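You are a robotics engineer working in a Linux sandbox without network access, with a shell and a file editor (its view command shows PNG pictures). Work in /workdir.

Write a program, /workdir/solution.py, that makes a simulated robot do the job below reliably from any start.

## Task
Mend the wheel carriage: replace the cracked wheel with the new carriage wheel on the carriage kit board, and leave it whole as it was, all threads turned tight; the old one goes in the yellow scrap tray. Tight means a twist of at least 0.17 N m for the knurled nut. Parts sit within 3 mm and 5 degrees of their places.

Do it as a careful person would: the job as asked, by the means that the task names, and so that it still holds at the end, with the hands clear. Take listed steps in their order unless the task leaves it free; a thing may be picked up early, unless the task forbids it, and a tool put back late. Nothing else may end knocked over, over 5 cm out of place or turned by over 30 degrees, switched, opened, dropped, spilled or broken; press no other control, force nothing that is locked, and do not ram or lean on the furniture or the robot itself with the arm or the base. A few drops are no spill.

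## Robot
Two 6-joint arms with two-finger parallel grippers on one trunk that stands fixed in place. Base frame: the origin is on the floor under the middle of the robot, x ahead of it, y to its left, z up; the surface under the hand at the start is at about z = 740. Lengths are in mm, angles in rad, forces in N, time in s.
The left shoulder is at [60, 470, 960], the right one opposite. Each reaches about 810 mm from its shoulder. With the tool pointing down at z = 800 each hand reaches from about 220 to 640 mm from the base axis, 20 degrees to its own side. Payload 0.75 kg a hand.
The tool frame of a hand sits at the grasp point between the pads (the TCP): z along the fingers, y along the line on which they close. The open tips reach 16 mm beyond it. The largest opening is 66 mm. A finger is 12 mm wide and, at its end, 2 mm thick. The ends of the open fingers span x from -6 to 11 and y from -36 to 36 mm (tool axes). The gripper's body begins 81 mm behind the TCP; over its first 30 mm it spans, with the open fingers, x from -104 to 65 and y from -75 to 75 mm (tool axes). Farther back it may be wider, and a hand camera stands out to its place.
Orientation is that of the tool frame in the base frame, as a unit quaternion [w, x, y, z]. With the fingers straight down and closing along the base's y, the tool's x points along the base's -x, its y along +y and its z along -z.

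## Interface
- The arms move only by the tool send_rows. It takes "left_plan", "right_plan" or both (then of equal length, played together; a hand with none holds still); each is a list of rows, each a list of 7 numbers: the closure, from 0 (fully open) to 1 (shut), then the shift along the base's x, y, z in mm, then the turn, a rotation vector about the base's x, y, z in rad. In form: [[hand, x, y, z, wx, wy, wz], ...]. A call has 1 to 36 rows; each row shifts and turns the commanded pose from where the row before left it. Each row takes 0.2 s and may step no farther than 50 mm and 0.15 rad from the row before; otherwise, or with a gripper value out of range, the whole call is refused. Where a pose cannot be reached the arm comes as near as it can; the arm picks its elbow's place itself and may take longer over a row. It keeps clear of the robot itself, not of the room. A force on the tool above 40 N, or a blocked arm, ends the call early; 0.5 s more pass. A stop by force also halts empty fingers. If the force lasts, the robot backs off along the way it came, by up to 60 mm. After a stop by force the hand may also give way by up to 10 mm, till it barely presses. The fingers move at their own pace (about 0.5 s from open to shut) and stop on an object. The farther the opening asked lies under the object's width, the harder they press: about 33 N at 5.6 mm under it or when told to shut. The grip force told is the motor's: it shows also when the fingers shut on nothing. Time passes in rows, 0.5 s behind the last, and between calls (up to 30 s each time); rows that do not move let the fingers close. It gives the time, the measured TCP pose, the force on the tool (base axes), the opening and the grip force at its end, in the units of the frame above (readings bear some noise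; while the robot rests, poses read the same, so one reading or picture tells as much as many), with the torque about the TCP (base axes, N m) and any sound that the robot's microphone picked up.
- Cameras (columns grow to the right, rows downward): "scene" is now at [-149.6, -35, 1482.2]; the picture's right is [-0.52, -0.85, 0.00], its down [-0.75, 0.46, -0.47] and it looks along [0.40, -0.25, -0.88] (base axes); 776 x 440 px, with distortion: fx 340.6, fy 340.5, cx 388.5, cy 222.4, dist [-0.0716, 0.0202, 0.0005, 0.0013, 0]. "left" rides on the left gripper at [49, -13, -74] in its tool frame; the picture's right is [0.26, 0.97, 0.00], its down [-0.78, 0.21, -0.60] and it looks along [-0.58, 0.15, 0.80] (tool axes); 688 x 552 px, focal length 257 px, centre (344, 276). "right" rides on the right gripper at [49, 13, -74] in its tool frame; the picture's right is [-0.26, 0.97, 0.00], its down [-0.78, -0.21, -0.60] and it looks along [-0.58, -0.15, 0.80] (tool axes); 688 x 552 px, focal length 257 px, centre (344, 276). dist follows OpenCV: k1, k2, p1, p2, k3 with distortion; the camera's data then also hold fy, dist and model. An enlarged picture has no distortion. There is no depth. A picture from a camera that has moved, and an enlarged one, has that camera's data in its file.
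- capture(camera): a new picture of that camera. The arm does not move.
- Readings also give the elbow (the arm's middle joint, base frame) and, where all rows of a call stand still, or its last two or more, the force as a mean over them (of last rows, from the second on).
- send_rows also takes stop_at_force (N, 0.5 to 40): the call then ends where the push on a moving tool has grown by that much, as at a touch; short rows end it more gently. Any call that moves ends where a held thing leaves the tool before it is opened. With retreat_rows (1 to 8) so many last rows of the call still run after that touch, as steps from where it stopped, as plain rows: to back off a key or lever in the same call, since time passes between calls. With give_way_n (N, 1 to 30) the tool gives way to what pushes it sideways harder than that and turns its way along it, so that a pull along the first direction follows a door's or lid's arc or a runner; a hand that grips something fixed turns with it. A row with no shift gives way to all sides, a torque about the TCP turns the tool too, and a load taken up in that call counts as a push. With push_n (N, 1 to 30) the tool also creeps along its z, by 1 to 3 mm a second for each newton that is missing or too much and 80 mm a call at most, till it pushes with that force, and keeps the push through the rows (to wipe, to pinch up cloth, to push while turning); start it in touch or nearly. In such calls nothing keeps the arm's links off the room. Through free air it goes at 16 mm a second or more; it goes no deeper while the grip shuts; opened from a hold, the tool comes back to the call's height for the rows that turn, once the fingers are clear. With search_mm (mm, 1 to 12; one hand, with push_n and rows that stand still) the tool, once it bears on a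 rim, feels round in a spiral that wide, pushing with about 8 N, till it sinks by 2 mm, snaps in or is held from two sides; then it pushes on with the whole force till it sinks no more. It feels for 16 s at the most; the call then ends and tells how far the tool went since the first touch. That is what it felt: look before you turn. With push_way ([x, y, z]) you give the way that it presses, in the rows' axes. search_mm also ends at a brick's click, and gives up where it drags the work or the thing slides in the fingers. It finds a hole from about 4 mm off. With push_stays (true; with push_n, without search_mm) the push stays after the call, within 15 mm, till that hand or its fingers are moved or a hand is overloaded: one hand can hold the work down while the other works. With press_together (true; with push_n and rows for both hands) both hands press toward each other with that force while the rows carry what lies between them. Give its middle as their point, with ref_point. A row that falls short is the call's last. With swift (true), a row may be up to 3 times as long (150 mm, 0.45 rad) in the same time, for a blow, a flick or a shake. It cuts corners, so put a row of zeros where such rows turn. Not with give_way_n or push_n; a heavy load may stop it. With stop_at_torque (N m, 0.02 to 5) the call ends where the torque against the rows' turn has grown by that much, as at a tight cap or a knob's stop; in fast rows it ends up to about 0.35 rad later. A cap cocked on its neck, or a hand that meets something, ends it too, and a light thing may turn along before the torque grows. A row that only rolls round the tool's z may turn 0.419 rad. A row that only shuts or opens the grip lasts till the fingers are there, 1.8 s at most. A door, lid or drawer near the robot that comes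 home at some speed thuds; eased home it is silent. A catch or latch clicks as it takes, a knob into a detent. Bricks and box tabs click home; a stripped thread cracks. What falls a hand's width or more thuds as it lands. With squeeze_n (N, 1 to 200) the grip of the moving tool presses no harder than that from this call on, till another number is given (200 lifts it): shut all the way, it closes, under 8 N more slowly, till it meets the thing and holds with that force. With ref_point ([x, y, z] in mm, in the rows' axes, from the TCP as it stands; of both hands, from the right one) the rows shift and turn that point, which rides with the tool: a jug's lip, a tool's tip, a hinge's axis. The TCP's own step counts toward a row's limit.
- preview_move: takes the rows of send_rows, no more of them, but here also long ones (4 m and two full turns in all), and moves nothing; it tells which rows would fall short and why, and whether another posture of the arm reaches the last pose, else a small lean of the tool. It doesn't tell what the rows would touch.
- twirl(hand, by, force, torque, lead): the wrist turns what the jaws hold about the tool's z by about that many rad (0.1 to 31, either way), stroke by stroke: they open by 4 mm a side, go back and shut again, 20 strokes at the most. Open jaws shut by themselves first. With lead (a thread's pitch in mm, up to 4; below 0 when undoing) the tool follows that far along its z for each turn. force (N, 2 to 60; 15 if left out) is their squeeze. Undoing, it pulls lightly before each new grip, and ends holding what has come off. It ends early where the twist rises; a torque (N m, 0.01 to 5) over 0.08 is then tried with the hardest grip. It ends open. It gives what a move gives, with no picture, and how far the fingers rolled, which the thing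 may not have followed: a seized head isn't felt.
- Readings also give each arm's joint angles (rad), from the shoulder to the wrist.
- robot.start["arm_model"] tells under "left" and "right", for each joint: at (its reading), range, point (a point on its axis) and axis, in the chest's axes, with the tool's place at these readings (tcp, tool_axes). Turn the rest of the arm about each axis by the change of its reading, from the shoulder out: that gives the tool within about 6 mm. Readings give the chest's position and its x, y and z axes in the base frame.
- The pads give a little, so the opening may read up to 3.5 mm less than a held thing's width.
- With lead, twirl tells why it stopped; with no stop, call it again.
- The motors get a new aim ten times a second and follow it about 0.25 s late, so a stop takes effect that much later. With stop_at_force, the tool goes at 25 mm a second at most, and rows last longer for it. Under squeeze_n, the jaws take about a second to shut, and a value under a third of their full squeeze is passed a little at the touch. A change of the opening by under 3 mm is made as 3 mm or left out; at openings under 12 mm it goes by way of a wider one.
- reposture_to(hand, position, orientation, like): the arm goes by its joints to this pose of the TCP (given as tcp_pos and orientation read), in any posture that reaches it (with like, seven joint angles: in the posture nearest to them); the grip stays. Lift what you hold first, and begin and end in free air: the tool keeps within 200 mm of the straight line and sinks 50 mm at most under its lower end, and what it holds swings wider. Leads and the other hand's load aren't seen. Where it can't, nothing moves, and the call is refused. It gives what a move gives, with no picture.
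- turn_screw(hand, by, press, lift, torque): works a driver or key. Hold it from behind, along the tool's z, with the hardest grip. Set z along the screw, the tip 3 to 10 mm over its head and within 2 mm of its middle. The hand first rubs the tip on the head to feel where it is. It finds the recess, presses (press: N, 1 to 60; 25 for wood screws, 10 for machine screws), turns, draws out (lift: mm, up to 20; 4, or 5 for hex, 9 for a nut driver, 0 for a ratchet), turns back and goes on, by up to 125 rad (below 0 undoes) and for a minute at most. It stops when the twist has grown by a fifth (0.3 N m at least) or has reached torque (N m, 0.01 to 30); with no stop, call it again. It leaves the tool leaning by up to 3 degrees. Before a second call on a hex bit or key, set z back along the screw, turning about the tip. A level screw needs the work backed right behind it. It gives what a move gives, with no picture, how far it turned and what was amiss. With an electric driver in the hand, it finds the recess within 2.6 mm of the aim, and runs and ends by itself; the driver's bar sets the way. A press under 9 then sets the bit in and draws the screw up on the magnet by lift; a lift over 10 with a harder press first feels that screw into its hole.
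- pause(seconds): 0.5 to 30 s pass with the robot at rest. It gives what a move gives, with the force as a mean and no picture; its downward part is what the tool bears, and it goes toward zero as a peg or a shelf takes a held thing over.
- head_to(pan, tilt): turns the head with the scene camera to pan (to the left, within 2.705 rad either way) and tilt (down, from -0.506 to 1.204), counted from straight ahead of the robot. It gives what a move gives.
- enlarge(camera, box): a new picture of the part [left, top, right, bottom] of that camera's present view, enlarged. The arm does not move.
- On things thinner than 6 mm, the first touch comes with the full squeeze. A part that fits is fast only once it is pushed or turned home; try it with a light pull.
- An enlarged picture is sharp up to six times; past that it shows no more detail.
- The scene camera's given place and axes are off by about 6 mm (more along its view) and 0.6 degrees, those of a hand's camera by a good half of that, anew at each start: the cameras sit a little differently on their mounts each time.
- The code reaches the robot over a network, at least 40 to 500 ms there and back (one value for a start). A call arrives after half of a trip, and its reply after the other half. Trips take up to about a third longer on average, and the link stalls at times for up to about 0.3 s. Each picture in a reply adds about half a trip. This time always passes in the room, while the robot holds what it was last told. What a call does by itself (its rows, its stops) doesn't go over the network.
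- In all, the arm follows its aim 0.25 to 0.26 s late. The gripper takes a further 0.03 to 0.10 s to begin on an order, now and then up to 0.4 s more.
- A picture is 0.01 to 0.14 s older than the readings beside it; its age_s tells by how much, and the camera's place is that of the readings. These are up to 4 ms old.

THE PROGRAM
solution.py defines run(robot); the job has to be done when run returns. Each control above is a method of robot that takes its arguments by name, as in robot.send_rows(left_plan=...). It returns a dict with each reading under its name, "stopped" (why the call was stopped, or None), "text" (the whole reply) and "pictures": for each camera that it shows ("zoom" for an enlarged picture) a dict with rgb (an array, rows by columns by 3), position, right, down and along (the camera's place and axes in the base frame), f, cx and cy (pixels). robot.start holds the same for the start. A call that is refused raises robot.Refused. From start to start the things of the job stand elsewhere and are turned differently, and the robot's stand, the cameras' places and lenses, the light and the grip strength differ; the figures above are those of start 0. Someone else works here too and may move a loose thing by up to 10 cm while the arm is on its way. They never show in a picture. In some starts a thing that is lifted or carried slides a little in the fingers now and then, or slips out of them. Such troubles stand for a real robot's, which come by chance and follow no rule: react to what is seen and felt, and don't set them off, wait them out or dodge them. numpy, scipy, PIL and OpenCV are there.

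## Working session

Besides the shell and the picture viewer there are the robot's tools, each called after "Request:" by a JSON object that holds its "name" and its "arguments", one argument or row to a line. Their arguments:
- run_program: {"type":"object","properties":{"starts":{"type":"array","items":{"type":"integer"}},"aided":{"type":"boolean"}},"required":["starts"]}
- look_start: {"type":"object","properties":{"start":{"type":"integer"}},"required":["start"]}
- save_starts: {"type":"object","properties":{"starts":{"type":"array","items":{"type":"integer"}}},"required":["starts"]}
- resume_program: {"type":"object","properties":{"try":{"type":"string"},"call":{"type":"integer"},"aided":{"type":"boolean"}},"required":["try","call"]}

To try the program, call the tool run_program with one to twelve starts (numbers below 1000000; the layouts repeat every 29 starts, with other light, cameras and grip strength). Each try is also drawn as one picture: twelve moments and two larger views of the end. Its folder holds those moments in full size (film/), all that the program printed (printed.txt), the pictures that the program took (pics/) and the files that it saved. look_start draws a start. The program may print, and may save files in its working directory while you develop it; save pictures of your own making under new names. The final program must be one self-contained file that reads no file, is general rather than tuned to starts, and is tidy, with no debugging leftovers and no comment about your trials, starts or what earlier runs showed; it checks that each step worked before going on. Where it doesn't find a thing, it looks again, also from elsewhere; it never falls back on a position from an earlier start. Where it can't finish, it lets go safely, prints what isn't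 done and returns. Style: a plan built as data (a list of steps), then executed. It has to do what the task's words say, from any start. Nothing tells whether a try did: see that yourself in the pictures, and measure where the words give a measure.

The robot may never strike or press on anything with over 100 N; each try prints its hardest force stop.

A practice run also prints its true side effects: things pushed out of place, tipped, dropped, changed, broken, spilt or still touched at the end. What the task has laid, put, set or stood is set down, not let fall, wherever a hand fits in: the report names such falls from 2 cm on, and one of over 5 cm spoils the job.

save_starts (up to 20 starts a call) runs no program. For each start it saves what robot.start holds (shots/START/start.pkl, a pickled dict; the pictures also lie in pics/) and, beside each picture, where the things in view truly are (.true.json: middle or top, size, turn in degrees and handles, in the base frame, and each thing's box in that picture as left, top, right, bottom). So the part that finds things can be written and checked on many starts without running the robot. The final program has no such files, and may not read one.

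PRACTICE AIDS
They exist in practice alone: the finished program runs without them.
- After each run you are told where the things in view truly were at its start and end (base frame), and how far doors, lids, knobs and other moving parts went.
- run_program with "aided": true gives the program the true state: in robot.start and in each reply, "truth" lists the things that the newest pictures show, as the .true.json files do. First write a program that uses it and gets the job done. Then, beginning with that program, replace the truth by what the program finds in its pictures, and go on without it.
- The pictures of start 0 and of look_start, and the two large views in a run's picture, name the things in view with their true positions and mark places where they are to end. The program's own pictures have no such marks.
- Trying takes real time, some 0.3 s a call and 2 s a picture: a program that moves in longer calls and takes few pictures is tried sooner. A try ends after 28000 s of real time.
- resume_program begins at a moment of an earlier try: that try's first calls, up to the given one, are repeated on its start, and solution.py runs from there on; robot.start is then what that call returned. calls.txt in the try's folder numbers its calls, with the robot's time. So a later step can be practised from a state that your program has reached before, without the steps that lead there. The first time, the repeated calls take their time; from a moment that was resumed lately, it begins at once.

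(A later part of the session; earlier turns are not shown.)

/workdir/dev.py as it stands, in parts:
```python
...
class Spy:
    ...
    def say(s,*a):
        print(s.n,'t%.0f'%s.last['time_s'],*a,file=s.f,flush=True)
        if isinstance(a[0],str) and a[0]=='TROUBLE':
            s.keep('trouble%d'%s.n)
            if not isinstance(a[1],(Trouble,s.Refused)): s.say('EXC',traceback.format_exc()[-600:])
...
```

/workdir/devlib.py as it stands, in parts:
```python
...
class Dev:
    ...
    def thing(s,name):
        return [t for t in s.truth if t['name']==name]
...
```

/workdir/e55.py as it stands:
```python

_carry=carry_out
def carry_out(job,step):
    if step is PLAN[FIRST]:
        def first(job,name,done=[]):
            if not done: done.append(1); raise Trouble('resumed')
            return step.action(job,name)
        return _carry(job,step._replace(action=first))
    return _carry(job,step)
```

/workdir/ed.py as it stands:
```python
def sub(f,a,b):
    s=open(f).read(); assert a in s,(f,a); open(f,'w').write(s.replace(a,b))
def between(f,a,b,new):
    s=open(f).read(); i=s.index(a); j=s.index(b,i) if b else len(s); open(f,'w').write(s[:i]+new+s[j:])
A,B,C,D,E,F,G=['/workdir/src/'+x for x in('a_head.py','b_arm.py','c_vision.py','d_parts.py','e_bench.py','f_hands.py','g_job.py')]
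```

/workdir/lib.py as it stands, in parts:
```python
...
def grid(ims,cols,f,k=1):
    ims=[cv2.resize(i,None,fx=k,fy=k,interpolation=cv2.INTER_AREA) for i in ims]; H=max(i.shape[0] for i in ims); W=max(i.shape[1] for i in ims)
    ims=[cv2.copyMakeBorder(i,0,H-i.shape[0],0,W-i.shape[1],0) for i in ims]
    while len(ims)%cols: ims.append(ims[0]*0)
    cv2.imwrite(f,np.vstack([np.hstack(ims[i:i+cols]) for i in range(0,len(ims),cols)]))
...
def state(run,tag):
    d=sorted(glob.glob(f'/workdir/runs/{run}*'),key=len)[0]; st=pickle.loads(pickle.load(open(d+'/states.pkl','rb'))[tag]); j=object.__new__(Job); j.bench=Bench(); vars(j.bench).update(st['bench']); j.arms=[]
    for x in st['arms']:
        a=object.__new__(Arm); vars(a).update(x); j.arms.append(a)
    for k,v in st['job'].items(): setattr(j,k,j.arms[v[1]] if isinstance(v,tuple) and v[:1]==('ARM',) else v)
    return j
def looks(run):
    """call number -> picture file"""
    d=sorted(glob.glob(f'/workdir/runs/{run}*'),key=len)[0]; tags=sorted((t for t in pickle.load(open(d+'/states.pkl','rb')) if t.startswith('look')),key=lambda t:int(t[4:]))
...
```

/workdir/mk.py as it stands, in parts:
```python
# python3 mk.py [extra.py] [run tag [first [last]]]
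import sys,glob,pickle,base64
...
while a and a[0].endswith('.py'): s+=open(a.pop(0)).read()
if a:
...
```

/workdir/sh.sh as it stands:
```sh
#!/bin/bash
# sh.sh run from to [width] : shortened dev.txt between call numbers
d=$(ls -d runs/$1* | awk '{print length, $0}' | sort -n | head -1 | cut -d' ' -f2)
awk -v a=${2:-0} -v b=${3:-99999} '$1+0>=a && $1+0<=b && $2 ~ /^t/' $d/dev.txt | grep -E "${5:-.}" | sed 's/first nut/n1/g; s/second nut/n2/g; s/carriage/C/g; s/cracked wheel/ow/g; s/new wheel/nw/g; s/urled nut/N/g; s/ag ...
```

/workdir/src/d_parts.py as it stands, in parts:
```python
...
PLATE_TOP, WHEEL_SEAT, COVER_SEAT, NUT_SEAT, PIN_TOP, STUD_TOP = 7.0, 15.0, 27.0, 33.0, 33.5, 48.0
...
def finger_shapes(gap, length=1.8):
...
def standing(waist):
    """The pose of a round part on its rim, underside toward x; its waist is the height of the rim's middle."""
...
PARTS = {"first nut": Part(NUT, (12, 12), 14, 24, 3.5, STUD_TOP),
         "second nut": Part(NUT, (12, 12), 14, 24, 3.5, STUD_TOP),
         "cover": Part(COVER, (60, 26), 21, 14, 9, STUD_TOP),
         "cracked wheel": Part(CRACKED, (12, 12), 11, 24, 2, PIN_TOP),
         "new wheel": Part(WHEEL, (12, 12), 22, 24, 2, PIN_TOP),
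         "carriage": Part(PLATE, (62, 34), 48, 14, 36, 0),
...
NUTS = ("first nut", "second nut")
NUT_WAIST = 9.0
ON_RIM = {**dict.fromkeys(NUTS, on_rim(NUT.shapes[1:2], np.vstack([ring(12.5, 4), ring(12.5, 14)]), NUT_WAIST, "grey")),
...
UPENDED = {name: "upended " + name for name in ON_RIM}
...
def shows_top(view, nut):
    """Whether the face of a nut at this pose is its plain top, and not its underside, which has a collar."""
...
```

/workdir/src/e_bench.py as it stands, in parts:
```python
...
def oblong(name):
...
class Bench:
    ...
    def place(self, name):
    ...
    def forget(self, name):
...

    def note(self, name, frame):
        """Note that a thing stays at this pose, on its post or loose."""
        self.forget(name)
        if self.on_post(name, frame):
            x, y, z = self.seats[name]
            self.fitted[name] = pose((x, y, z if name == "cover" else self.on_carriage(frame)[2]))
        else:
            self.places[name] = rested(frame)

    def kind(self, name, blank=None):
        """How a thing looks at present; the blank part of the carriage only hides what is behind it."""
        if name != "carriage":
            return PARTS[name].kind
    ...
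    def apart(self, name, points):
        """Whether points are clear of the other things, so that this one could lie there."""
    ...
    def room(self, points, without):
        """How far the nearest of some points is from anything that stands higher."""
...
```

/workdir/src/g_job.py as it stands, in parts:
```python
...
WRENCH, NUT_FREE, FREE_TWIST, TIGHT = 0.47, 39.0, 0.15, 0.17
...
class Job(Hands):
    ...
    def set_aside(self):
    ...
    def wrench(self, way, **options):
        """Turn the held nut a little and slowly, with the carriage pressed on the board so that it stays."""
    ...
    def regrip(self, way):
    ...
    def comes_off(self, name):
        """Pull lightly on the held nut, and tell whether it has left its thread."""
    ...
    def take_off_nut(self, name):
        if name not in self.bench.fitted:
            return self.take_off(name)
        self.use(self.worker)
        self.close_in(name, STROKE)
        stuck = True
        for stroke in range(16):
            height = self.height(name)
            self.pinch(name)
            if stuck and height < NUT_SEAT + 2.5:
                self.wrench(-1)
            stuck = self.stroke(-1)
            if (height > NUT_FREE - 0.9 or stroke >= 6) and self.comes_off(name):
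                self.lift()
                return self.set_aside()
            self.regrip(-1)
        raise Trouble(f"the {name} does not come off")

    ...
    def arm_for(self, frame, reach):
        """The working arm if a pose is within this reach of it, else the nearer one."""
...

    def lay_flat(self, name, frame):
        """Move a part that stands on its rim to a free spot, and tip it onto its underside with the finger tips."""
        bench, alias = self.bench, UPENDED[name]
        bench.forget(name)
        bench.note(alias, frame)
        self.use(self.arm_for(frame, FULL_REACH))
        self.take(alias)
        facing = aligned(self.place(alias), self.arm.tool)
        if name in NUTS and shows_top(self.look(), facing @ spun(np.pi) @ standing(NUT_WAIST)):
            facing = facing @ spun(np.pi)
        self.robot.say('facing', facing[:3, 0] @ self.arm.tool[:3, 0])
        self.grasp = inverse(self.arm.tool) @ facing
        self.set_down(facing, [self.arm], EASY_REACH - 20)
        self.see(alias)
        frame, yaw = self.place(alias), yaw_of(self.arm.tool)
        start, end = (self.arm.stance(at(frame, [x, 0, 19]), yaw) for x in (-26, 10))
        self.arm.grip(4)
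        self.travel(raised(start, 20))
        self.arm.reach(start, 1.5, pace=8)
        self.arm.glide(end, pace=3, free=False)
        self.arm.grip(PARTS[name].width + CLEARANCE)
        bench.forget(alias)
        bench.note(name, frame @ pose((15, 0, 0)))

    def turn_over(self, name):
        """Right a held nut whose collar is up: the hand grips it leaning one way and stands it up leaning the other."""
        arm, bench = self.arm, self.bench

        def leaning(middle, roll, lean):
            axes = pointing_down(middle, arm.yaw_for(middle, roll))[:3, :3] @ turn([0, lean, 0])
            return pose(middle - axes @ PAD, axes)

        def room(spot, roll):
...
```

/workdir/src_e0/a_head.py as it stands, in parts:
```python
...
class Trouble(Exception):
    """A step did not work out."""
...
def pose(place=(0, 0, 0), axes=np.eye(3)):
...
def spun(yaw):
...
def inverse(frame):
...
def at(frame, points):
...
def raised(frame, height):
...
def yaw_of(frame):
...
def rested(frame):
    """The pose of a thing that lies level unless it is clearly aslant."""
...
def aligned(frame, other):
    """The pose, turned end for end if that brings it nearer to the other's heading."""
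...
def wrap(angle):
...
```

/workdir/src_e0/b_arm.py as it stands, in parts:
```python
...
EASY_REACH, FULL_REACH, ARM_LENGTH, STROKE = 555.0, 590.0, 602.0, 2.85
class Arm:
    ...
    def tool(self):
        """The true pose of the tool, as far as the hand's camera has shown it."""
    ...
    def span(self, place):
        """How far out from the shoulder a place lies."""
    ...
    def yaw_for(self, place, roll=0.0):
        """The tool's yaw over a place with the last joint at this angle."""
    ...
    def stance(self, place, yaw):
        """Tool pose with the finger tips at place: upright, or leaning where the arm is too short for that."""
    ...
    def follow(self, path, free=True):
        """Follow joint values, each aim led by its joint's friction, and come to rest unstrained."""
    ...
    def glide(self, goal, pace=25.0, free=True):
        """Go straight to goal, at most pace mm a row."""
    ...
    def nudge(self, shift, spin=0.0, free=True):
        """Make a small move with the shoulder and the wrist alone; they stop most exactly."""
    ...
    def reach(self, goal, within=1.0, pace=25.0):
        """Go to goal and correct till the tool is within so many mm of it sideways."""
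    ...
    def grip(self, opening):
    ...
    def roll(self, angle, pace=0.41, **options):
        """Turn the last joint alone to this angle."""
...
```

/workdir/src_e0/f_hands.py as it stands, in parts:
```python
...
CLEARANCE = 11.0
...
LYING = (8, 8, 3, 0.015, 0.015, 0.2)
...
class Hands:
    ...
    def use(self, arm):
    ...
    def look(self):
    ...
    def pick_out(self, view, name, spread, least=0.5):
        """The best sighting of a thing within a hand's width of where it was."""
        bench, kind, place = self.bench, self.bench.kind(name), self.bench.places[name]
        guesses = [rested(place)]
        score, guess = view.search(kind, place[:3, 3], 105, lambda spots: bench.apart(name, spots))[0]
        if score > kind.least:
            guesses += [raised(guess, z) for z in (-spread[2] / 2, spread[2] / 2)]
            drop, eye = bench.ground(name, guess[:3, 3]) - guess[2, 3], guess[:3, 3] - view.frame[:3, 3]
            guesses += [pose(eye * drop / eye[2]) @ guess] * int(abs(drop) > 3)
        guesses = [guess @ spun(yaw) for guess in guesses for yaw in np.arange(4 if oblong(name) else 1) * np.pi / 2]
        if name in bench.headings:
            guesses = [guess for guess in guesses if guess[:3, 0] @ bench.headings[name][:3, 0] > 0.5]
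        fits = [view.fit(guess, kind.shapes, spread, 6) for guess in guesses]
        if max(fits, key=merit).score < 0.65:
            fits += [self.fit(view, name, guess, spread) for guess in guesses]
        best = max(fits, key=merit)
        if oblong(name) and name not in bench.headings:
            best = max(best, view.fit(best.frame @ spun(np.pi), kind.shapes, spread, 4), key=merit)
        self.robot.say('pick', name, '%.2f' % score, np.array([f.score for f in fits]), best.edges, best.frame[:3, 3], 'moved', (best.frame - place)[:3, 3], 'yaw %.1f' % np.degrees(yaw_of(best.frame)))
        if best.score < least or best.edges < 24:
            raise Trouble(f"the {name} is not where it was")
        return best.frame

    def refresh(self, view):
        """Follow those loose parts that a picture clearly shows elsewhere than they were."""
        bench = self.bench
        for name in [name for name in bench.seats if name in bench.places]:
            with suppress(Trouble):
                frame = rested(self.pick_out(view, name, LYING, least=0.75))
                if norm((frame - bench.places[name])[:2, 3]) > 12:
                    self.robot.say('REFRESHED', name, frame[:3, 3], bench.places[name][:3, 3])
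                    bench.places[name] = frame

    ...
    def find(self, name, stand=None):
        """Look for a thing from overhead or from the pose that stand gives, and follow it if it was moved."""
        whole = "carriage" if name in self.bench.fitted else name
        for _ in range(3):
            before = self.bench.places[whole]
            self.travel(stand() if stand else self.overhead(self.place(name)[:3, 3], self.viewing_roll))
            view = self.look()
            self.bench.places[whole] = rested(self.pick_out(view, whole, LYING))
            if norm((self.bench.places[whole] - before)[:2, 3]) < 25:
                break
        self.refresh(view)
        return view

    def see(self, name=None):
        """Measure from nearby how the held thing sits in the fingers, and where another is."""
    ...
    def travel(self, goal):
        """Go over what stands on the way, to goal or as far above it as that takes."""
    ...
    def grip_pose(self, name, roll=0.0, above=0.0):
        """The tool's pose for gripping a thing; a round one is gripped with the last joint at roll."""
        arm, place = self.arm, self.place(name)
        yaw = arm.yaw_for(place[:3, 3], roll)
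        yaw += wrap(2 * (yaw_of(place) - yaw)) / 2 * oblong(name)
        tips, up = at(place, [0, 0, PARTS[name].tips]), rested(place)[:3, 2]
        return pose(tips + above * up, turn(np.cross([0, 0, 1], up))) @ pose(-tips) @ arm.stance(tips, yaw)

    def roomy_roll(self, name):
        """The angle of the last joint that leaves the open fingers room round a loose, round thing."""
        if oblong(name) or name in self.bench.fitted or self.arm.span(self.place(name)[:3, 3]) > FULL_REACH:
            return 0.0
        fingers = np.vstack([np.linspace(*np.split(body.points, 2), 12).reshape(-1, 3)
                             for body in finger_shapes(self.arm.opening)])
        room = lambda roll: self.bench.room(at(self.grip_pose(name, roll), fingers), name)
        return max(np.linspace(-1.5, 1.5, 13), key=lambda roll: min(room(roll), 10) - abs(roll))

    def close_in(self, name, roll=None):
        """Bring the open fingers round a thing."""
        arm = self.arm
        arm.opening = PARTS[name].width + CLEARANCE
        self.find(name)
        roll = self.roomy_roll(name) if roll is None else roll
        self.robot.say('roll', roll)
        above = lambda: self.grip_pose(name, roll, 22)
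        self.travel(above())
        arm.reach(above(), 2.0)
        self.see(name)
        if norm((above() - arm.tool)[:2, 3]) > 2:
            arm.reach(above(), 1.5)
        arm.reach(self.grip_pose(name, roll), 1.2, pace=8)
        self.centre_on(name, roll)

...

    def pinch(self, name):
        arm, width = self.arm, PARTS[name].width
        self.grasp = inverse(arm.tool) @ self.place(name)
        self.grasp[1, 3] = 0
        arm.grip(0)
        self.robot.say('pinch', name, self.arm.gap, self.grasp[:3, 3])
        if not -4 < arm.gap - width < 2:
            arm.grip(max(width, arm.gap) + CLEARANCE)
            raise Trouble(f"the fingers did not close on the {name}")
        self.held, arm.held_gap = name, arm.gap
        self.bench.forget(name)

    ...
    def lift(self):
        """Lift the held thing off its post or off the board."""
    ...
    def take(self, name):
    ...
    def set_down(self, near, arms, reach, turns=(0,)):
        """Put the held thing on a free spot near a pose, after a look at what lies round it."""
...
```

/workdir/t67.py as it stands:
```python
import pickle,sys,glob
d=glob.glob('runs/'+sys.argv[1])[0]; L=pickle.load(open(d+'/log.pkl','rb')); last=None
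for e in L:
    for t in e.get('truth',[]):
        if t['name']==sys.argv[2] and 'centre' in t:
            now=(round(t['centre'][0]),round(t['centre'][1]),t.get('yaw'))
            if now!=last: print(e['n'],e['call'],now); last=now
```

```bash
cd /workdir && python3 t67.py 061_start163 "carriage plate" | awk 'NR==1||NR%9==0' | tr '\n' ';'; echo; ./sh.sh 061_start163 0 9999 120 "===" | tr '\n' ';' ; echo;  ./sh.sh 061_start160 200 262 170 | grep -vE "pick (n1|n2|nw|cover)|spot (n1|n2|nw|cover)"; python3 t67.py 061_start160 "cracked wheel" | tail -12; cat > t63.py <<'E'
from lib import *
b=looks('061_start160')
ns=[n for n in sorted(b) if 214<n<256]; print(ns)
grid([cv2.imread(b[n]) for n in ns[:9]],3,'v/a.png',0.6)
E
python3 t63.py
```

```text
1 reposture_to (463, 75, -110.0);61 send_rows (440, 93, -111.0);141 send_rows (441, 95, -111.0);253 send_rows (379, 80, -32.0);648 send_rows (378, 83, -32.0);742 send_rows (464, 74, -110.0);
0 === step 0 survey the board;4 === step 1 bring the C within reach;32 === step 2 take off the n1;112 === step 3 take off the n2;267 === step 4 take off the cover;291 === step 5 single out the ow;294 === step 6 put the ow in the scrap tray;319 === step 7 fit the nw;381 === step 8 put the cover back;424 === step 9 put the n1 back;542 === step 10 tighten the n1;569 === step 11 put the n2 back;699 === step 12 tighten the n2;721 === step 13 stand the C where it stood;748 === step 14 look the work over and take the hands away;
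200 pinch ow 22.8 [0.88 0. 17.49]
202 see ow 0.76/85 [0.19 -0.09 0.16] [-0.2 -0.4 0.1]
205 DROPPED ow
206 TROUBLE what the fingers held has slipped
212 spot C [('0.91', [381.0, 83.0]), ('0.58', [270.0, 158.0]), ('0.48', [393.0, 152.0])]
212 spot tray [('0.66', [435.0, -82.0]), ('0.56', [393.0, -52.0]), ('0.40', [390.0, -106.0])]
212 spot ow [('0.42', [226.0, -5.0]), ('0.41', [232.0, -74.0]), ('0.41', [216.0, 106.0])]
216 sight ow [416. -71. 752.] [('0.39/26', [414.0, -31.0, 759.0]), ('0.41/26', [417.0, -33.0, 752.0])]
216 sight upended ow [416. -71. 752.] [('0.86/25', [420.0, -28.0, 752.0])]
219 pick tray 0.87 [0.1 0.11 0.1 0.11 0.84 0.47 0.84 0.47 0.84 0.58 0.84 0.58] 169 [450.54 -79.3 750.32] moved [30.58 -0.71 -1.68] yaw 133.1
221 pick tray 0.95 [1. 0.62 1. 0.62 1. 0.44 1. 0.44 1. 0.62 1. 0.62] 204 [452.56 -78.71 753.] moved [2.02 0.59 1.] yaw 132.9
221 calibrate right tray [-1.13 1.16 -1.46] [0. 0. -1.19] 61.546242777280874 62.26770688048387 [449.12 -81.83 753.19] 131.45709505905475 P[403, 84, 776] y-99.0 t0
223 pick upended ow 0.65 [0.53 0.22 0.53 0.22 0.6 0.19 0.6 0.19 0.52 0.43 0.52 0.43 0.53 0.46 0.53 0.46 0.6 0.46 0.6 0.46 0.53 0.43 0.53 0.43] 38 [421.84 -26.29 750.65] m
223 roll 0.0
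227 see upended ow 0.56/57 [-1.36 3.58 -2.23] [-0. -0. 2.1]
232 see upended ow 0.54/68 [-1.09 2.96 -0.78] [0. -0. 3.4]
234 pinch upended ow 25.7 [-0.24 0. 23.77]
236 see upended ow 0.75/85 [-1.43 -0.71 1.54] [-0.9 0.2 -3.2]
236 facing 0.9997652683689838
241 see upended ow 0.78/89 [-0.03 -0.23 0.13] [-0.1 0. -0.6]
243 put upended ow [-0.49 -1.07 0.23] [-0.8 -0.4 -0.6]
246 see upended ow 0.76/83 [-2.38 -0.63 -0.11] [-0.2 0. -2.1]
256 pick C 0.93 [1. 1. 1.] 266 [403.03 84.33 752.94] moved [0.51 0.07 0.19] yaw -99.7
256 REFRESHED n1 [443.67 200.66 753.73] [421.46 198.91 751.9]
256 pick ow 0.89 [0.51 0.58 0.52 0.55 0.59 0.52] 42 [365.78 -54.74 750.48] moved [2.57 -2.66 -1.47] yaw 0.5
259 pick ow 0.96 [0.85 0.43 0.47] 72 [368.45 -53.44 751.46] moved [5.24 -1.37 -0.49] yaw -106.2
259 pick ow 0.98 [0.84 0.43 0.53] 71 [368.51 -53.37 751.02] moved [0.06 0.07 -0.43] yaw -109.6
259 REFRESHED nw [370.13 -139.98 762.27] [344.96 -137.09 760.]
259 roll 1.0
262 see ow 0.76/95 [-2.47 3.19 -1.26] [-0.1 -0.1 -0.5]
244 send_rows (369, -40, -19.0)
251 send_rows (367, -54, -7.0)
272 send_rows (367, -53, -7.0)
273 send_rows (368, -53, -7.0)
275 send_rows (367, -54, -7.0)
276 send_rows (446, -93, 41.0)
278 send_rows (419, -90, 43.0)
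280 send_rows (426, -92, 42.0)
281 send_rows (423, -93, 43.0)
282 send_rows (423, -92, 43.0)
283 send_rows (424, -92, 43.0)
284 send_rows (424, -91, 43.0)
[216, 219, 221, 223, 227, 232, 236, 239, 241, 246]
```

View /workdir/v/a.png

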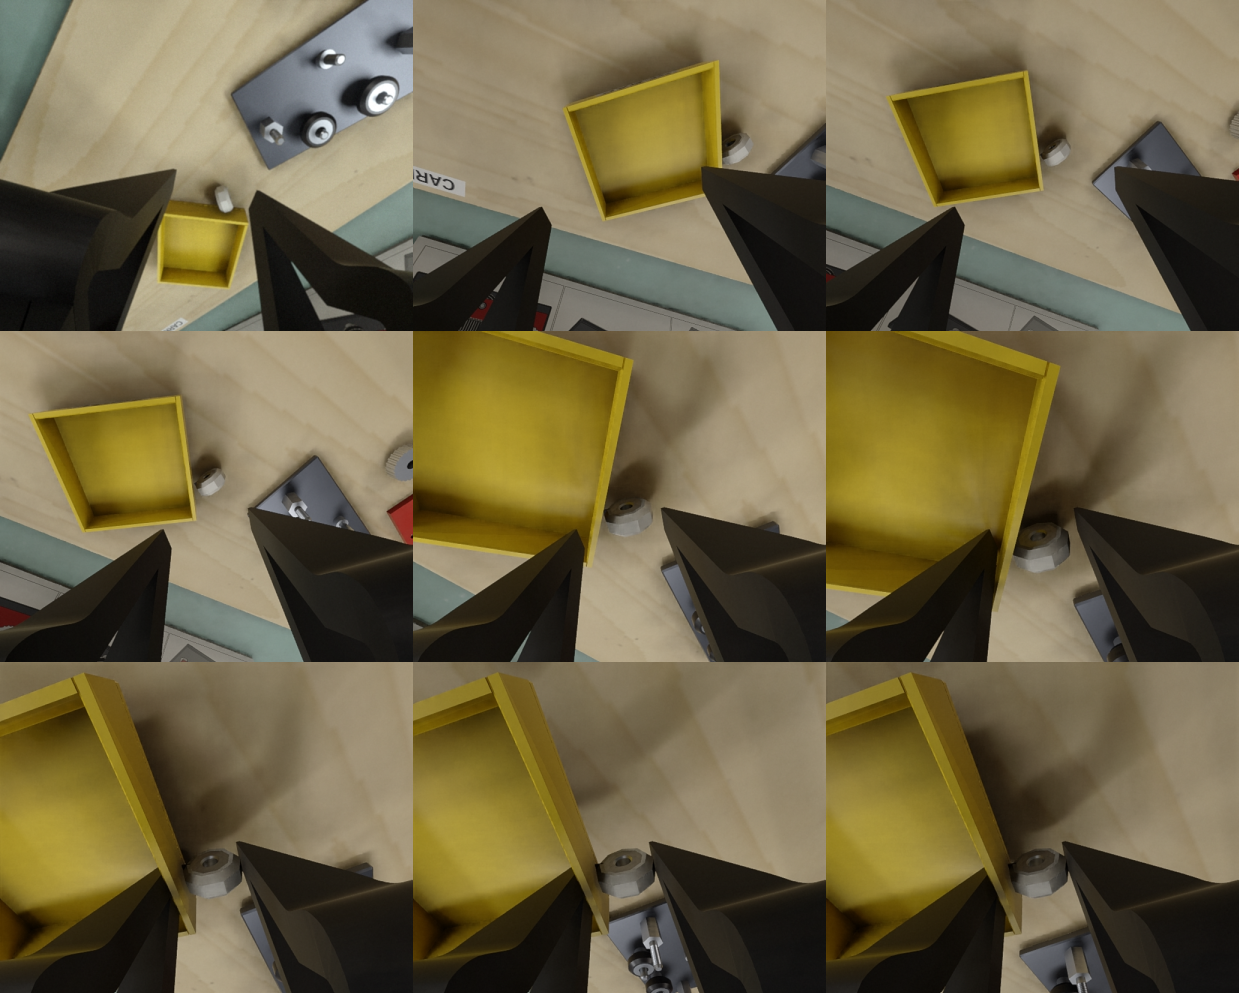

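```bash
cd /workdir && python3 t67.py 061_start163 "carriage plate" | awk '$1>140 && $1<270' | tr '\n' ';'; echo; ./sh.sh 061_start163 170 267 170 | grep -vE "pick (nw|cover)|spot (nw|cover)|^[0-9]+ P\[" | head -60
```

```text
141 send_rows (441, 95, -111.0);142 send_rows (441, 95, -112.0);147 send_rows (441, 96, -112.0);204 send_rows (396, 93, -56.0);226 send_rows (382, 78, -31.0);228 send_rows (382, 79, -31.0);229 send_rows (380, 80, -31.0);232 send_rows (379, 80, -32.0);249 send_rows (380, 80, -32.0);253 send_rows (379, 80, -32.0);
171 pinch n2 22.6 [0.02 0. 21.87]
173 rolled -2.83 [-1.6 2.5 9.3] [-0.01 0.09 -0.08]
177 see n2 0.65/45 [-0.42 0.69 0.02] [-0. -0.1 -0.2] C 0.95/229 [-0.84 0.12 0.52] [-0.8 -1. -0.2] local [47.65 0.07 50.65]
179 DROPPED n2
180 TROUBLE what the fingers held has slipped
186 spot tray [('0.91', [322.0, -50.0]), ('0.38', [337.0, -2.0]), ('0.34', [328.0, -101.0])]
186 spot C [('0.83', [430.0, 94.0]), ('0.23', [451.0, 148.0]), ('0.18', [406.0, 43.0])]
186 spot n1 [('1.00', [461.0, 199.0]), ('0.62', [550.0, -278.0]), ('0.50', [554.0, -359.0])]
186 spot n2 [('0.62', [550.0, -278.0]), ('0.50', [554.0, -359.0]), ('0.49', [551.0, -313.0])]
190 sight n2 [424. 57. 752.] [('0.96/73', [423.0, 57.0, 799.0]), ('1.00/74', [425.0, 56.0, 793.0])]
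190 sight upended n2 [424. 57. 752.] [('0.43/29', [418.0, 114.0, 785.0]), ('0.50/36', [427.0, 136.0, 785.0])]
190 sight upended n2 [424. 57. 752.] []
192 pick C 0.91 [0.95 0.04 0.63 0.03 0.63 0.03 0.95 0.04 0.63 0.03 0.95 0.04] 406 [442.97 100.45 752.27] moved [-0.65 1.58 -1.39] yaw -113.4
192 pick n1 1.00 [1. 0.93 1.] 76 [473.01 205.32 753.89] moved [1.87 0.81 1.98] yaw 62.6
194 pick C 0.83 [0.96 0.04 0.67 0.06 0.68 0.06 0.96 0.04 0.67 0.05 0.96 0.01] 425 [444.03 100.61 753.28] moved [1.07 0.16 1.01] yaw -113.4
194 pick n1 0.11 [0. 0.] 0 [471.14 204.51 751.9] moved [0. 0. 0.] yaw 63.0
194 roll 2.85
197 see C 0.88/261 [-0.19 -1.12 0.34] [-0.2 -0.8 0.2] n2 0.93/79 [0.16 -0.09 -0.79] [0. 0. -0.] local [48.02 0.17 38.27]
200 see C 0.90/259 [-0.39 0.07 -0.16] [-0.9 -0.9 0.2] n2 0.85/82 [0.05 -0.31 -0.27] [0. 0. 0.2] local [48.26 0.16 38.]
202 pinch n2 22.6 [-0.43 0. 19.52]
204 TXT send_rows stopped in row 3 (left hand): the torque grew by the amount asked; the commanded pose is now the measured one
204 rolled 1.83 [-4.7 4.2 -0.5] [-0.16 -0.26 0.08]
211 pick C 0.37 [0.18 0.03 0.03 0.06 0.83 0.05 0.88 0.04 0.83 0.05 0.87 0.03] 316 [399.54 97.97 752.97] moved [-43.92 -1.6 -0.49] yaw -57.2
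213 pick C 0.37 [0.9 0.04 0.84 0.05 0.84 0.05 0.9 0.02 0.84 0.06 0.9 0.02] 323 [399.59 97.77 752.96] moved [0.06 -0.19 -0.] yaw -57.1
213 pick n1 0.11 [0. 0.] 0 [471.14 204.51 751.9] moved [0. 0. 0.] yaw 63.0
213 roll 2.85
219 see C 1.00/232 [0.11 -1.32 0.49] [0.2 -1.3 0.1] n2 0.99/86 [0.21 0.48 0.68] [-0. 0. 0.4] local [47.72 0.46 38.18]
222 see C 0.93/206 [-0.09 -0.12 -0.03] [0. -1.2 0.1] n2 0.91/89 [0.32 0.4 0.42] [0. 0. -1.2] local [47.84 0.49 38.6]
224 pinch n2 23.0 [1.08 0. 18.6]
226 TXT send_rows stopped in row 3 (left hand): the torque grew by the amount asked; the commanded pose is now the measured one
226 rolled 2.45 [-0.8 0.4 0.3] [0.27 0.02 0.04]
231 see n2 0.89/64 [-0.92 0.45 0.51] [0. -0.1 0.4] C 1.00/223 [-16.26 -11.88 0.79] [-0.1 -2.3 24.8] local [47.65 0.86 38.62]
239 pick C 0.33 [0.94 0.01 0.86 0.05 0.86 0.05 0.94 0.01 0.87 0.05 0.94 0.01] 410 [382.67 85.23 753.85] moved [-0.69 0.77 -0.37] yaw -32.6
239 pick n1 0.11 [0. 0.] 0 [471.14 204.51 751.9] moved [0. 0. 0.] yaw 63.0
239 roll 2.85
244 see C 0.94/240 [0.27 -1.31 -0.71] [0.1 -1. -0.1] n2 0.93/79 [-0.02 0.38 1.85] [-0. 0. 0.] local [47.8 0.33 38.59]
248 see C 0.94/252 [-0.35 -0.37 -0.11] [-0.1 -0.8 0.3] n2 0.86/85 [0.22 0.06 0.46] [-0. 0. 0.8] local [48.16 0.17 39.04]
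249 pinch n2 23.0 [0.78 0. 18.4]
251 rolled -2.84 [-0.8 -0.3 8.] [0.06 -0.1 -0.12]
255 see n2 0.71/51 [0.14 0.1 -0.48] [0. -0.2 -0.1] C 0.97/226 [-0.37 0.2 0.12] [0.2 -1. 0.] local [47.31 0.66 45.62]
257 see n2 0.63/45 [-0.42 0.13 -0.44] [-0.1 0. -0.4]
259 pick n1 1.00 [1. 0.94 1.] 67 [471.18 204.78 754.02] moved [0.04 0.27 2.11] yaw 65.0
261 see n2 0.89/64 [-0.15 0.08 0.26] [0. 0. -0.1]
264 put n2 [2.44 -2.7 1.4] [2.2 -1.4 2.7]
267 see n2 0.98/84 [0.52 0. 0.03] [-0. 0. 0.8]
267 === step 4 take off the cover
```

```bash
cd /workdir && cat runs/0[3-6]*/dev.txt | grep -E " pinch " | sed -E 's/^[0-9]+ t[0-9]+ pinch //; s/ \[.*//; s/first |second //' | awk '{g=$NF; $NF=""; k=$0; printf "%s|%.0f\n",k,g*2}' | sort | uniq -c | awk -F'|' '{printf "%s %.1f; ",$1,$2/2}' | sed 's/  */ /g'; echo; cat > p7.py <<'E'
from ed import *
sub(F, 'bench.headings[name][:3, 0] > 0.5]', 'bench.headings[name][:3, 0] > 0]')
sub(F, '''        """Follow those loose parts that a picture clearly shows elsewhere than they were."""
        bench = self.bench
        for name in [name for name in bench.seats if name in bench.places]:''', '''        """Follow those loose things that a picture clearly shows elsewhere than they were."""
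        bench = self.bench
        for name in [name for name in (*bench.seats, "tray") if name in bench.places]:''')
between(F, '    def roomy_roll', '    def close_in', '''    def finger_room(self, name, roll=0.0):
        """How far the open fingers stay from other things when they go round this one."""
        fingers = np.vstack([np.linspace(*np.split(body.points, 2), 12).reshape(-1, 3)
                             for body in finger_shapes(PARTS[name].width + CLEARANCE)])
        return self.bench.room(at(self.grip_pose(name, roll), fingers), name)

    def roomy_roll(self, name):
        """The angle of the last joint that leaves the open fingers room round a loose, round thing."""
        if oblong(name) or name in self.bench.fitted or self.arm.span(self.place(name)[:3, 3]) > FULL_REACH:
            return 0.0
        return max(np.linspace(-1.5, 1.5, 13), key=lambda roll: min(self.finger_room(name, roll), 10) - abs(roll))

''')
sub(E, '''            self.places[name] = rested(frame)

''', '''            self.places[name] = rested(frame)
        if name in self.headings:
            self.headings[name] = frame

''')
sub(F, 'self.bench.places[whole] = rested(self.pick_out(view, whole, LYING))', 'self.bench.follow(whole, self.pick_out(view, whole, LYING))')
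sub(E, '''            self.places[name] = rested(frame)
        if name in self.headings:
            self.headings[name] = frame

''', '''            self.follow(name, frame)

''')
sub(E, '''    def note(self, name, frame):''', '''    def follow(self, name, frame):
        """Note where a loose thing is, and which way it heads if its ends have to be told apart."""
        self.places[name] = rested(frame)
        if name in self.headings:
            self.headings[name] = frame

    def note(self, name, frame):''')
between(G, '    def lay_flat', '    def turn_over', '''    def stand_in_the_open(self, name):
        """Move a part that stands on its rim to a free spot, and note on which side its underside is."""
        alias = UPENDED[name]
        self.take(alias)
        facing = aligned(self.place(alias), self.arm.tool)
        if name in NUTS and shows_top(self.look(), facing @ spun(np.pi) @ standing(NUT_WAIST)):
            facing = facing @ spun(np.pi)
        self.robot.say('facing', facing[:3, 0] @ self.arm.tool[:3, 0])
        self.grasp = inverse(self.arm.tool) @ facing
        self.set_down(facing, [self.arm], EASY_REACH - 20)
        self.see(alias)

    def lay_flat(self, name, frame):
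        """Tip a part that stands on its rim over with the finger tips, in the open if there is room to grip it."""
        bench, alias = self.bench, UPENDED[name]
        bench.forget(name)
        bench.note(alias, frame)
        self.use(self.arm_for(frame, FULL_REACH))
        self.find(alias)
        self.robot.say('finger room', self.finger_room(alias))
        if self.finger_room(alias) > -2:
            self.stand_in_the_open(name)
        arm, frame, yaw = self.arm, self.place(alias), yaw_of(self.grip_pose(alias))
        start, end = (arm.stance(at(frame, [x, 0, 19]), yaw) for x in (-26, 10))
        arm.grip(4)
        self.travel(raised(start, 20))
        arm.reach(start, 1.5, pace=8)
        arm.glide(end, pace=3, free=False)
        arm.nudge(np.array([0, 0, 30.0]))
        arm.grip(PARTS[name].width + CLEARANCE)
        bench.forget(alias)
        bench.note(name, frame @ pose((15, 0, 0)))

''')
between(G, '        stuck = True\n', '        raise Trouble(f"the {name} does not come off")', '''        stuck, may_be_free = True, self.height(name) > NUT_FREE - 2
        for stroke in range(16):
            height = self.height(name)
            self.pinch(name)
            if stuck and height < NUT_SEAT + 2.5:
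                self.wrench(-1)
            if stroke or not may_be_free:
                stuck, may_be_free = self.stroke(-1), height > NUT_FREE - 0.9 or stroke >= 6
            if may_be_free and self.comes_off(name):
                self.lift()
                return self.set_aside()
            self.regrip(-1)
''')
E
python3 p7.py && python3 mk.py e55.py 061_start160 trouble206 6 7
```

```text
 54 carriage 13.0; 31 carriage 13.5; 74 cover 13.0; 55 cover 13.5; 1 cover 14.5; 1 cracked wheel 0.0; 2 cracked wheel 22.0; 65 cracked wheel 22.5; 22 cracked wheel 23.0; 71 new wheel 22.5; 16 new wheel 23.0; 1 nut 19.5; 141 nut 22.5; 1787 nut 23.0; 61 nut 23.5; 3 upended cracked wheel 0.0; 1 upended cracked wheel 22.5; 1 upended cracked wheel 25.5; 1 upended new wheel 0.0; 2 upended new wheel 22.5; 1 upended new wheel 23.0; 6 upended nut 0.0; 1 upended nut 13.5; 1 upended nut 22.5; 10 upended nut 23.0; 1 upended nut 27.0; 1 upended nut 27.5; 
runs/061_start160 resume at call 206
runs/061_start160/pics/005_zoom.png
```

```bash
cd /workdir && sed -i 's/if not -4 < arm.gap - width < 2:/if not -4 < arm.gap - width < 1:/' src/f_hands.py && python3 mk.py e55.py 061_start160 trouble206 6 7
```

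```text
runs/061_start160 resume at call 206
runs/061_start160/pics/005_zoom.png
```

Request:
{"name": "resume_program", "arguments": {
  "try": "061_start160",
  "call": 206,
  "aided": true
}}

```text
start 160: the program ran to its end; ended at 792 s after 200 calls; force stops 0; side effects: none; picture: runs/062_start160/film.png
truly, at the start (base frame, mm): carriage plate middle [416.0, 91.0, 776.0], turned -116.0 degrees; carriage wheel middle [367.0, -141.0, 766.0], turned -85.0 degrees; carriage cover middle [416.0, 91.0, 789.0], turned -116.0 degrees; knurled nut middle [437.0, 134.0, 792.0], turned -116.0 degrees; knurled nut middle [395.0, 48.0, 792.0], turned -116.0 degrees; cracked wheel middle [399.0, 99.0, 772.0], turned -116.0 degrees; yellow scrap tray top [446.0, -82.0, 756.0], turned -49.0 degrees; scrap tray middle [446.0, -82.0, 765.0], turned -49.0 degrees; carriage kit board middle [395.0, 2.0, 752.0], turned -85.0 degrees; leaflet middle [704.0, -19.0, 873.0], turned -89.0 degrees
truly, at the end (base frame, mm): carriage plate middle [403.0, 84.0, 776.0], turned -99.0 degrees; carriage wheel middle [424.0, 101.0, 772.0], turned -99.0 degrees; carriage wheel middle [418.0, 62.0, 772.0], turned -99.0 degrees; carriage wheel middle [367.0, -141.0, 766.0], turned -85.0 degrees; carriage cover middle [338.0, 186.0, 762.0], turned -100.0 degrees; knurled nut middle [443.0, 202.0, 759.0], turned -157.0 degrees; knurled nut middle [323.0, 89.0, 759.0], turned 128.0 degrees; cracked wheel middle [449.0, -37.0, 761.0], turned 27.0 degrees; yellow scrap tray top [450.0, -38.0, 756.0], turned -59.0 degrees; carriage kit board middle [395.0, 2.0, 752.0], turned -85.0 degrees; scrap tray middle [450.0, -38.0, 765.0], turned -59.0 degrees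; leaflet middle [704.0, -19.0, 873.0], turned -89.0 degrees
Trying to put the cracked wheel in the scrap tray: resumed
Trying to put the cracked wheel in the scrap tray: the cracked wheel is not where it was
Trying to put the cracked wheel in the scrap tray: the cracked wheel is not where it was
Trying to put the cracked wheel in the scrap tray: the cracked wheel is not where it was
```

```bash
cd /workdir && python3 t67.py "062*" "scrap tray" | tr '\n' ';'; echo;  python3 t67.py "062*" "cracked wheel" | tr '\n' ';'; echo; ./sh.sh 062 200 420 150 | grep -vE "pick (n1|n2|nw|cover)|spot (n1|n2|nw|cover)|\[\]$" | awk '!/sight/ || /0\.[6-9][0-9]\//' | head -60
```

```text
207 send_rows (446, -82, -49.0);226 send_rows (447, -81, -49.0);227 send_rows (447, -80, -49.0);228 send_rows (446, -81, -49.0);230 send_rows (446, -80, -49.0);231 send_rows (444, -81, -49.0);232 send_rows (459, -50, -50.0);233 send_rows (458, -50, -50.0);292 send_rows (457, -51, -49.0);293 send_rows (448, -34, -59.0);356 send_rows (449, -35, -59.0);359 send_rows (450, -36, -59.0);400 send_rows (450, -37, -59.0);401 send_rows (450, -38, -59.0);
207 send_rows (420, -27, -22.0);232 send_rows (416, -14, 3.0);259 send_rows (416, -14, 4.0);293 send_rows (408, 1, 31.0);360 send_rows (406, 2, 31.0);362 send_rows (407, 2, 31.0);363 send_rows (328, 8, 31.0);365 send_rows (328, 8, 30.0);369 send_rows (328, 9, 30.0);375 send_rows (321, 21, 19.0);391 send_rows (321, 20, 19.0);393 send_rows (321, 21, 19.0);394 send_rows (437, -30, 26.0);395 enlarge (436, -30, 26.0);396 send_rows (444, -28, 27.0);398 send_rows (445, -28, 27.0);399 send_rows (446, -31, 27.0);400 send_rows (447, -33, 27.0);401 send_rows (448, -34, 27.0);402 send_rows (449, -37, 27.0);
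206 === step 6 put the ow in the scrap tray
206 TROUBLE resumed
212 spot C [('0.91', [381.0, 83.0]), ('0.58', [270.0, 158.0]), ('0.47', [393.0, 152.0])]
212 spot tray [('0.66', [435.0, -82.0]), ('0.56', [393.0, -52.0]), ('0.40', [390.0, -106.0])]
212 spot ow [('0.42', [216.0, 110.0]), ('0.41', [232.0, -73.0]), ('0.40', [226.0, -5.0])]
216 sight upended ow [416. -71. 752.] [('0.93/27', [421.0, -28.0, 753.0])]
219 pick tray 0.87 [0.13 0.12 0.13 0.12 0.84 0.58 0.84 0.58 0.84 0.58 0.84 0.58] 167 [450.67 -79.05 750.4] moved [30.71 -0.45 -1.6] yaw -46.8
221 pick tray 0.96 [1. 0.62 1. 0.62 1. 0.45 1. 0.45 1. 0.62 1. 0.62] 207 [452.65 -79.21 752.56] moved [1.98 -0.17 0.56] yaw -47.3
221 calibrate right tray [-0.67 1.25 -1.22] [0. 0. -0.44] 59.93905237822833 61.10537126298771 [449.21 -81.17 752.44] -48.50181218280315 P[403, 84, 776
223 pick upended ow 0.70 [0.52 0.5 0.52 0.5 0.52 0.53 0.52 0.53 0.37 0.51 0.37 0.51 0.52 0.5 0.52 0.5 0.52 0.56 0.52 0.56 0.55 0.51 0.55 0.51] 35 [421
223 pick tray 0.94 [0.95 0.61 0.95 0.61 0.93 0.42 0.93 0.42 0.95 0.61 0.95 0.61] 203 [450.19 -80.98 750.84] moved [0.99 0.2 -1.16] yaw 131.7
223 finger room -11.476480465324755
238 pick C 0.90 [1. 0.1 0.1 1. 0.1 1.] 262 [403.54 83.66 752.83] moved [1.02 -0.6 0.09] yaw -99.6
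238 REFRESHED n1 [443.87 199.83 754.05] [421.46 198.91 751.9]
238 pick ow 0.13 [0. 0.] 0 [426.33 -11.69 753.39] moved [0. 0. 0.] yaw 69.8
238 pick tray 0.32 [0. 0. 0. 0. 0.07 0.04 0.07 0.04 0.01 0. 0.01 0. 0. 0. 0. 0. 0.08 0.1 0.08 0.1 0.1 0.08 0.1 0.08] 7 [452.12 -18.45 754.86] moved [2
241 pick ow 0.17 [0.26 0.45] 33 [428.02 -11.42 753.55] moved [1.69 0.27 0.16] yaw 69.9
241 TROUBLE the ow is not where it was
245 spot C [('0.90', [381.0, 83.0]), ('0.57', [270.0, 158.0]), ('0.47', [393.0, 152.0])]
245 spot tray [('0.95', [432.0, -49.0]), ('0.45', [396.0, -13.0]), ('0.35', [393.0, -82.0])]
245 spot ow [('0.42', [240.0, -152.0]), ('0.40', [226.0, -10.0]), ('0.40', [243.0, -191.0])]
250 sight upended ow [426. -12. 753.] [('0.75/24', [416.0, -15.0, 752.0]), ('0.78/45', [416.0, -14.0, 753.0])]
252 sight upended ow [426. -12. 753.] [('0.56/33', [422.0, -15.0, 753.0]), ('0.91/53', [416.0, -15.0, 752.0])]
255 pick upended ow 0.47 [0.89 0.39 0.89 0.39] 34 [415.99 -11.77 752.72] moved [0.4 3.33 0.93] yaw -85.4
255 REFRESHED nw [369.93 -140.64 759.53] [344.96 -137.09 760.]
255 pick tray 0.73 [0.15 0.25 0.15 0.25 0.77 0.51 0.77 0.51 0.89 0.58 0.89 0.58] 110 [466.48 -51.27 748.19] moved [34.52 -2.67 -3.81] yaw 131.2
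255 REFRESHED tray [466.48 -51.27 748.19] [431.96 -48.59 752.]
255 finger room -5.292233686076315
265 pick C 0.92 [0.18 0.18 1. 0.13 1. 0.13] 277 [403.31 83.49 752.77] moved [22.35 0.09 -0.06] yaw -99.5
265 pick ow 0.12 [0.4 0.51] 28 [419.28 -27.69 752.8] moved [2.08 -0.97 0.07] yaw -85.5
265 pick tray 0.43 [0.83 0.71 0.83 0.71 0.41 0.41 0.41 0.41 0.39 0.4 0.39 0.4 0.37 0.38 0.37 0.38] 49 [459.2 -54.74 749.57] moved [-7.29 -3.47 1.37] y
268 pick ow 0.21 [0.37 0.37] 30 [411.79 -23.17 752.17] moved [-5.41 3.55 -0.55] yaw -84.0
268 TROUBLE the ow is not where it was
272 spot C [('0.90', [381.0, 83.0]), ('0.59', [270.0, 158.0]), ('0.48', [393.0, 152.0])]
272 spot tray [('0.95', [435.0, -49.0]), ('0.42', [393.0, -16.0]), ('0.35', [396.0, -82.0])]
272 spot ow [('0.94', [351.0, -140.0]), ('0.41', [240.0, -151.0]), ('0.41', [226.0, -4.0])]
283 sight upended ow [417. -27. 753.] [('0.78/25', [415.0, -16.0, 752.0]), ('0.80/44', [416.0, -15.0, 752.0])]
285 sight upended ow [417. -27. 753.] [('0.64/38', [416.0, -16.0, 752.0]), ('0.87/52', [416.0, -15.0, 752.0])]
288 pick upended ow 0.53 [0.56 0.29 0.56 0.29 0.58 0.34 0.58 0.34] 36 [417.82 -12.77 751.8] moved [1.84 2.46 -0.13] yaw 90.7
288 REFRESHED n1 [441.59 192.6 752.53] [418.46 198.91 754.05]
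288 REFRESHED cover [337.92 171.91 750.68] [314.96 182.41 751.76]
288 pick tray 0.91 [0.18 0.17 0.18 0.17 0.78 0.42 0.78 0.42 0.78 0.42 0.78 0.42 0.71 0.5 0.71 0.5] 177 [466.41 -47. 745.41] moved [31.44 1.59 -2.78] y
288 REFRESHED tray [466.41 -47. 745.41] [434.96 -48.59 748.19]
288 finger room -11.329354771762894
299 pick C 0.90 [0.25 0.14 1. 0.11 1. 0.11] 214 [402.9 83.52 753.36] moved [21.94 0.11 0.6] yaw -99.5
299 REFRESHED cover [339.13 186.79 750.49] [337.92 171.91 750.68]
299 pick ow 0.16 [0.31 0.34] 27 [409.27 1.17 751.32] moved [-8.36 -1.06 -0.48] yaw 88.7
299 pick tray 0.41 [0.93 0.51 0.93 0.51 0.12 0.13 0.12 0.13 0.1 0.11 0.1 0.11 0.09 0.11 0.09 0.11] 67 [456.94 -48.54 745.03] moved [-9.47 -1.53 -0.38]
301 pick ow 0.13 [0.29 0.36] 27 [414.05 1.72 751.25] moved [-3.59 -0.52 -0.55] yaw 90.6
301 TROUBLE the ow is not where it was
305 spot C [('0.91', [381.0, 83.0]), ('0.58', [270.0, 158.0]), ('0.49', [390.0, 155.0])]
305 spot tray [('0.93', [426.0, -34.0]), ('0.42', [396.0, 8.0]), ('0.36', [381.0, -58.0])]
305 spot ow [('0.69', [351.0, -140.0]), ('0.41', [234.0, -82.0]), ('0.41', [240.0, -148.0])]
313 sight upended ow [418. 2. 752.] [('0.75/27', [408.0, 0.0, 752.0])]
325 sight upended ow [439. 63. 752.] [('0.58/30', [409.0, 1.0, 753.0]), ('0.75/39', [408.0, 0.0, 752.0])]
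327 sight upended ow [453. -64. 752.] [('0.51/29', [416.0, 3.0, 752.0]), ('0.62/37', [409.0, -1.0, 752.0])]
331 sight upended ow [453. -64. 752.] [('0.80/28', [409.0, -1.0, 753.0])]
333 sight upended ow [361. -62. 752.] [('0.75/24', [408.0, -2.0, 752.0]), ('0.79/46', [408.0, -1.0, 753.0])]
337 sight upended ow [361. -62. 752.] [('0.63/31', [409.0, -0.0, 752.0]), ('0.86/24', [409.0, -0.0, 753.0])]
339 pick upended ow 0.34 [0.6 0.42 0.6 0.42 0.6 0.44 0.6 0.44] 37 [407.95 -0.54 753.07] moved [-1.36 -0.44 0.56] yaw 121.7
```

```bash
cd /workdir && cat > p8.py <<'E'
from ed import *
sub(F, '''        """The tool's pose for gripping a thing; a round one is gripped with the last joint at roll."""
        arm, place = self.arm, self.place(name)
        yaw = arm.yaw_for(place[:3, 3], roll)
        yaw += wrap(2 * (yaw_of(place) - yaw)) / 2 * oblong(name)
''', '''        """The tool's pose for gripping a thing: a round one with the last joint at roll, others turned by it."""
        arm, place = self.arm, self.place(name)
        yaw = arm.yaw_for(place[:3, 3])
        yaw += wrap(2 * (yaw_of(place) + roll - yaw)) / 2 if oblong(name) else -roll
''')
sub(F, '''    def pinch(self, name):
        arm, width = self.arm, PARTS[name].width
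''', '''    def pinch(self, name, width=None):
        arm, width = self.arm, width or PARTS[name].width
''')
between(G, '    def stand_in_the_open', '    def turn_over', '''    def stand_in_the_open(self, name):
        """Move a part that stands on its rim to a free spot; first by its faces if it has rolled against something."""
        alias = UPENDED[name]
        self.find(alias)
        self.robot.say('finger room', self.finger_room(alias), self.finger_room(alias, np.pi / 2))
        if self.finger_room(alias) < min(self.finger_room(alias, np.pi / 2), 0):
            self.close_in(alias, np.pi / 2)
            self.pinch(alias, THICKNESS)
            self.lift()
            self.set_aside()
        self.take(alias)
        facing = aligned(self.place(alias), self.arm.tool)
        if name in NUTS and shows_top(self.look(), facing @ spun(np.pi) @ standing(NUT_WAIST)):
            facing = facing @ spun(np.pi)
        self.robot.say('facing', facing[:3, 0] @ self.arm.tool[:3, 0])
        self.grasp = inverse(self.arm.tool) @ facing
        self.set_down(facing, [self.arm], EASY_REACH - 20)
        self.see(alias)

    def lay_flat(self, name, frame):
        """Stand an upended part in the open, and tip it onto its underside with the finger tips."""
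        bench, alias = self.bench, UPENDED[name]
        bench.forget(name)
        bench.note(alias, frame)
        self.use(self.arm_for(frame, FULL_REACH))
        self.stand_in_the_open(name)
        arm, frame = self.arm, self.place(alias)
        start, end = (arm.stance(at(frame, [x, 0, 19]), yaw_of(arm.tool)) for x in (-26, 10))
        arm.grip(4)
        self.travel(raised(start, 20))
        arm.reach(start, 1.5, pace=8)
        arm.glide(end, pace=3, free=False)
        arm.grip(PARTS[name].width + CLEARANCE)
        bench.forget(alias)
        bench.note(name, frame @ pose((15, 0, 0)))

''')
sub(D, 'NUT_WAIST = 9.0', 'NUT_WAIST, THICKNESS = 9.0, 13.0')
E
python3 p8.py && cat > t68.py <<'E'
from lib import *
for run,tag,name in (('062','look225','upended cracked wheel'),('062','look238','upended cracked wheel'),('061_start160','look227','upended cracked wheel'),('059','look407','upended first nut'),('059','look408','upended first nut'),('059','look409','upended first nut')):
    try: j=state(run,tag)
    except KeyError: continue
    if name not in j.bench.places: continue
    print(run,tag,j.place(name)[:3,3],np.degrees(yaw_of(j.place(name))),j.finger_room(name),j.finger_room(name,np.pi/2))
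E
python3 t68.py; python3 mk.py e55.py 061_start160 trouble206 6 7
```

```text
061_start160 look227 [421.84 -26.29 750.65] 69.58680128769282 -14.643954965641854 -4.333391628214201
059 look407 [363.03 -21.4  785.62] 110.31555040154893 -2.031454584999551 7.367101829922092
runs/061_start160 resume at call 206
runs/061_start160/pics/005_zoom.png
```

Request:
{"name": "resume_program", "arguments": {
  "try": "061_start160",
  "call": 206,
  "aided": true
}}

```text
start 160: the program ran to its end; ended at 545 s after 108 calls; force stops 0; side effects: none; picture: runs/063_start160/film.png
truly, at the start (base frame, mm): carriage plate middle [416.0, 91.0, 776.0], turned -116.0 degrees; carriage wheel middle [367.0, -141.0, 766.0], turned -85.0 degrees; carriage cover middle [416.0, 91.0, 789.0], turned -116.0 degrees; knurled nut middle [437.0, 134.0, 792.0], turned -116.0 degrees; knurled nut middle [395.0, 48.0, 792.0], turned -116.0 degrees; cracked wheel middle [399.0, 99.0, 772.0], turned -116.0 degrees; yellow scrap tray top [446.0, -82.0, 756.0], turned -49.0 degrees; scrap tray middle [446.0, -82.0, 765.0], turned -49.0 degrees; carriage kit board middle [395.0, 2.0, 752.0], turned -85.0 degrees; leaflet middle [704.0, -19.0, 873.0], turned -89.0 degrees
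truly, at the end (base frame, mm): carriage plate middle [403.0, 84.0, 776.0], turned -99.0 degrees; carriage wheel middle [424.0, 101.0, 772.0], turned -99.0 degrees; carriage wheel middle [418.0, 62.0, 772.0], turned -99.0 degrees; carriage wheel middle [367.0, -141.0, 766.0], turned -85.0 degrees; carriage cover middle [338.0, 186.0, 762.0], turned -100.0 degrees; knurled nut middle [443.0, 202.0, 759.0], turned -157.0 degrees; knurled nut middle [323.0, 89.0, 759.0], turned 128.0 degrees; cracked wheel middle [444.0, -94.0, 761.0], turned 13.0 degrees; yellow scrap tray top [450.0, -87.0, 756.0], turned -48.0 degrees; scrap tray middle [450.0, -87.0, 765.0], turned -48.0 degrees; carriage kit board middle [395.0, 2.0, 752.0], turned -85.0 degrees; leaflet middle [704.0, -19.0, 873.0], turned -89.0 degrees
Trying to put the cracked wheel in the scrap tray: resumed
```

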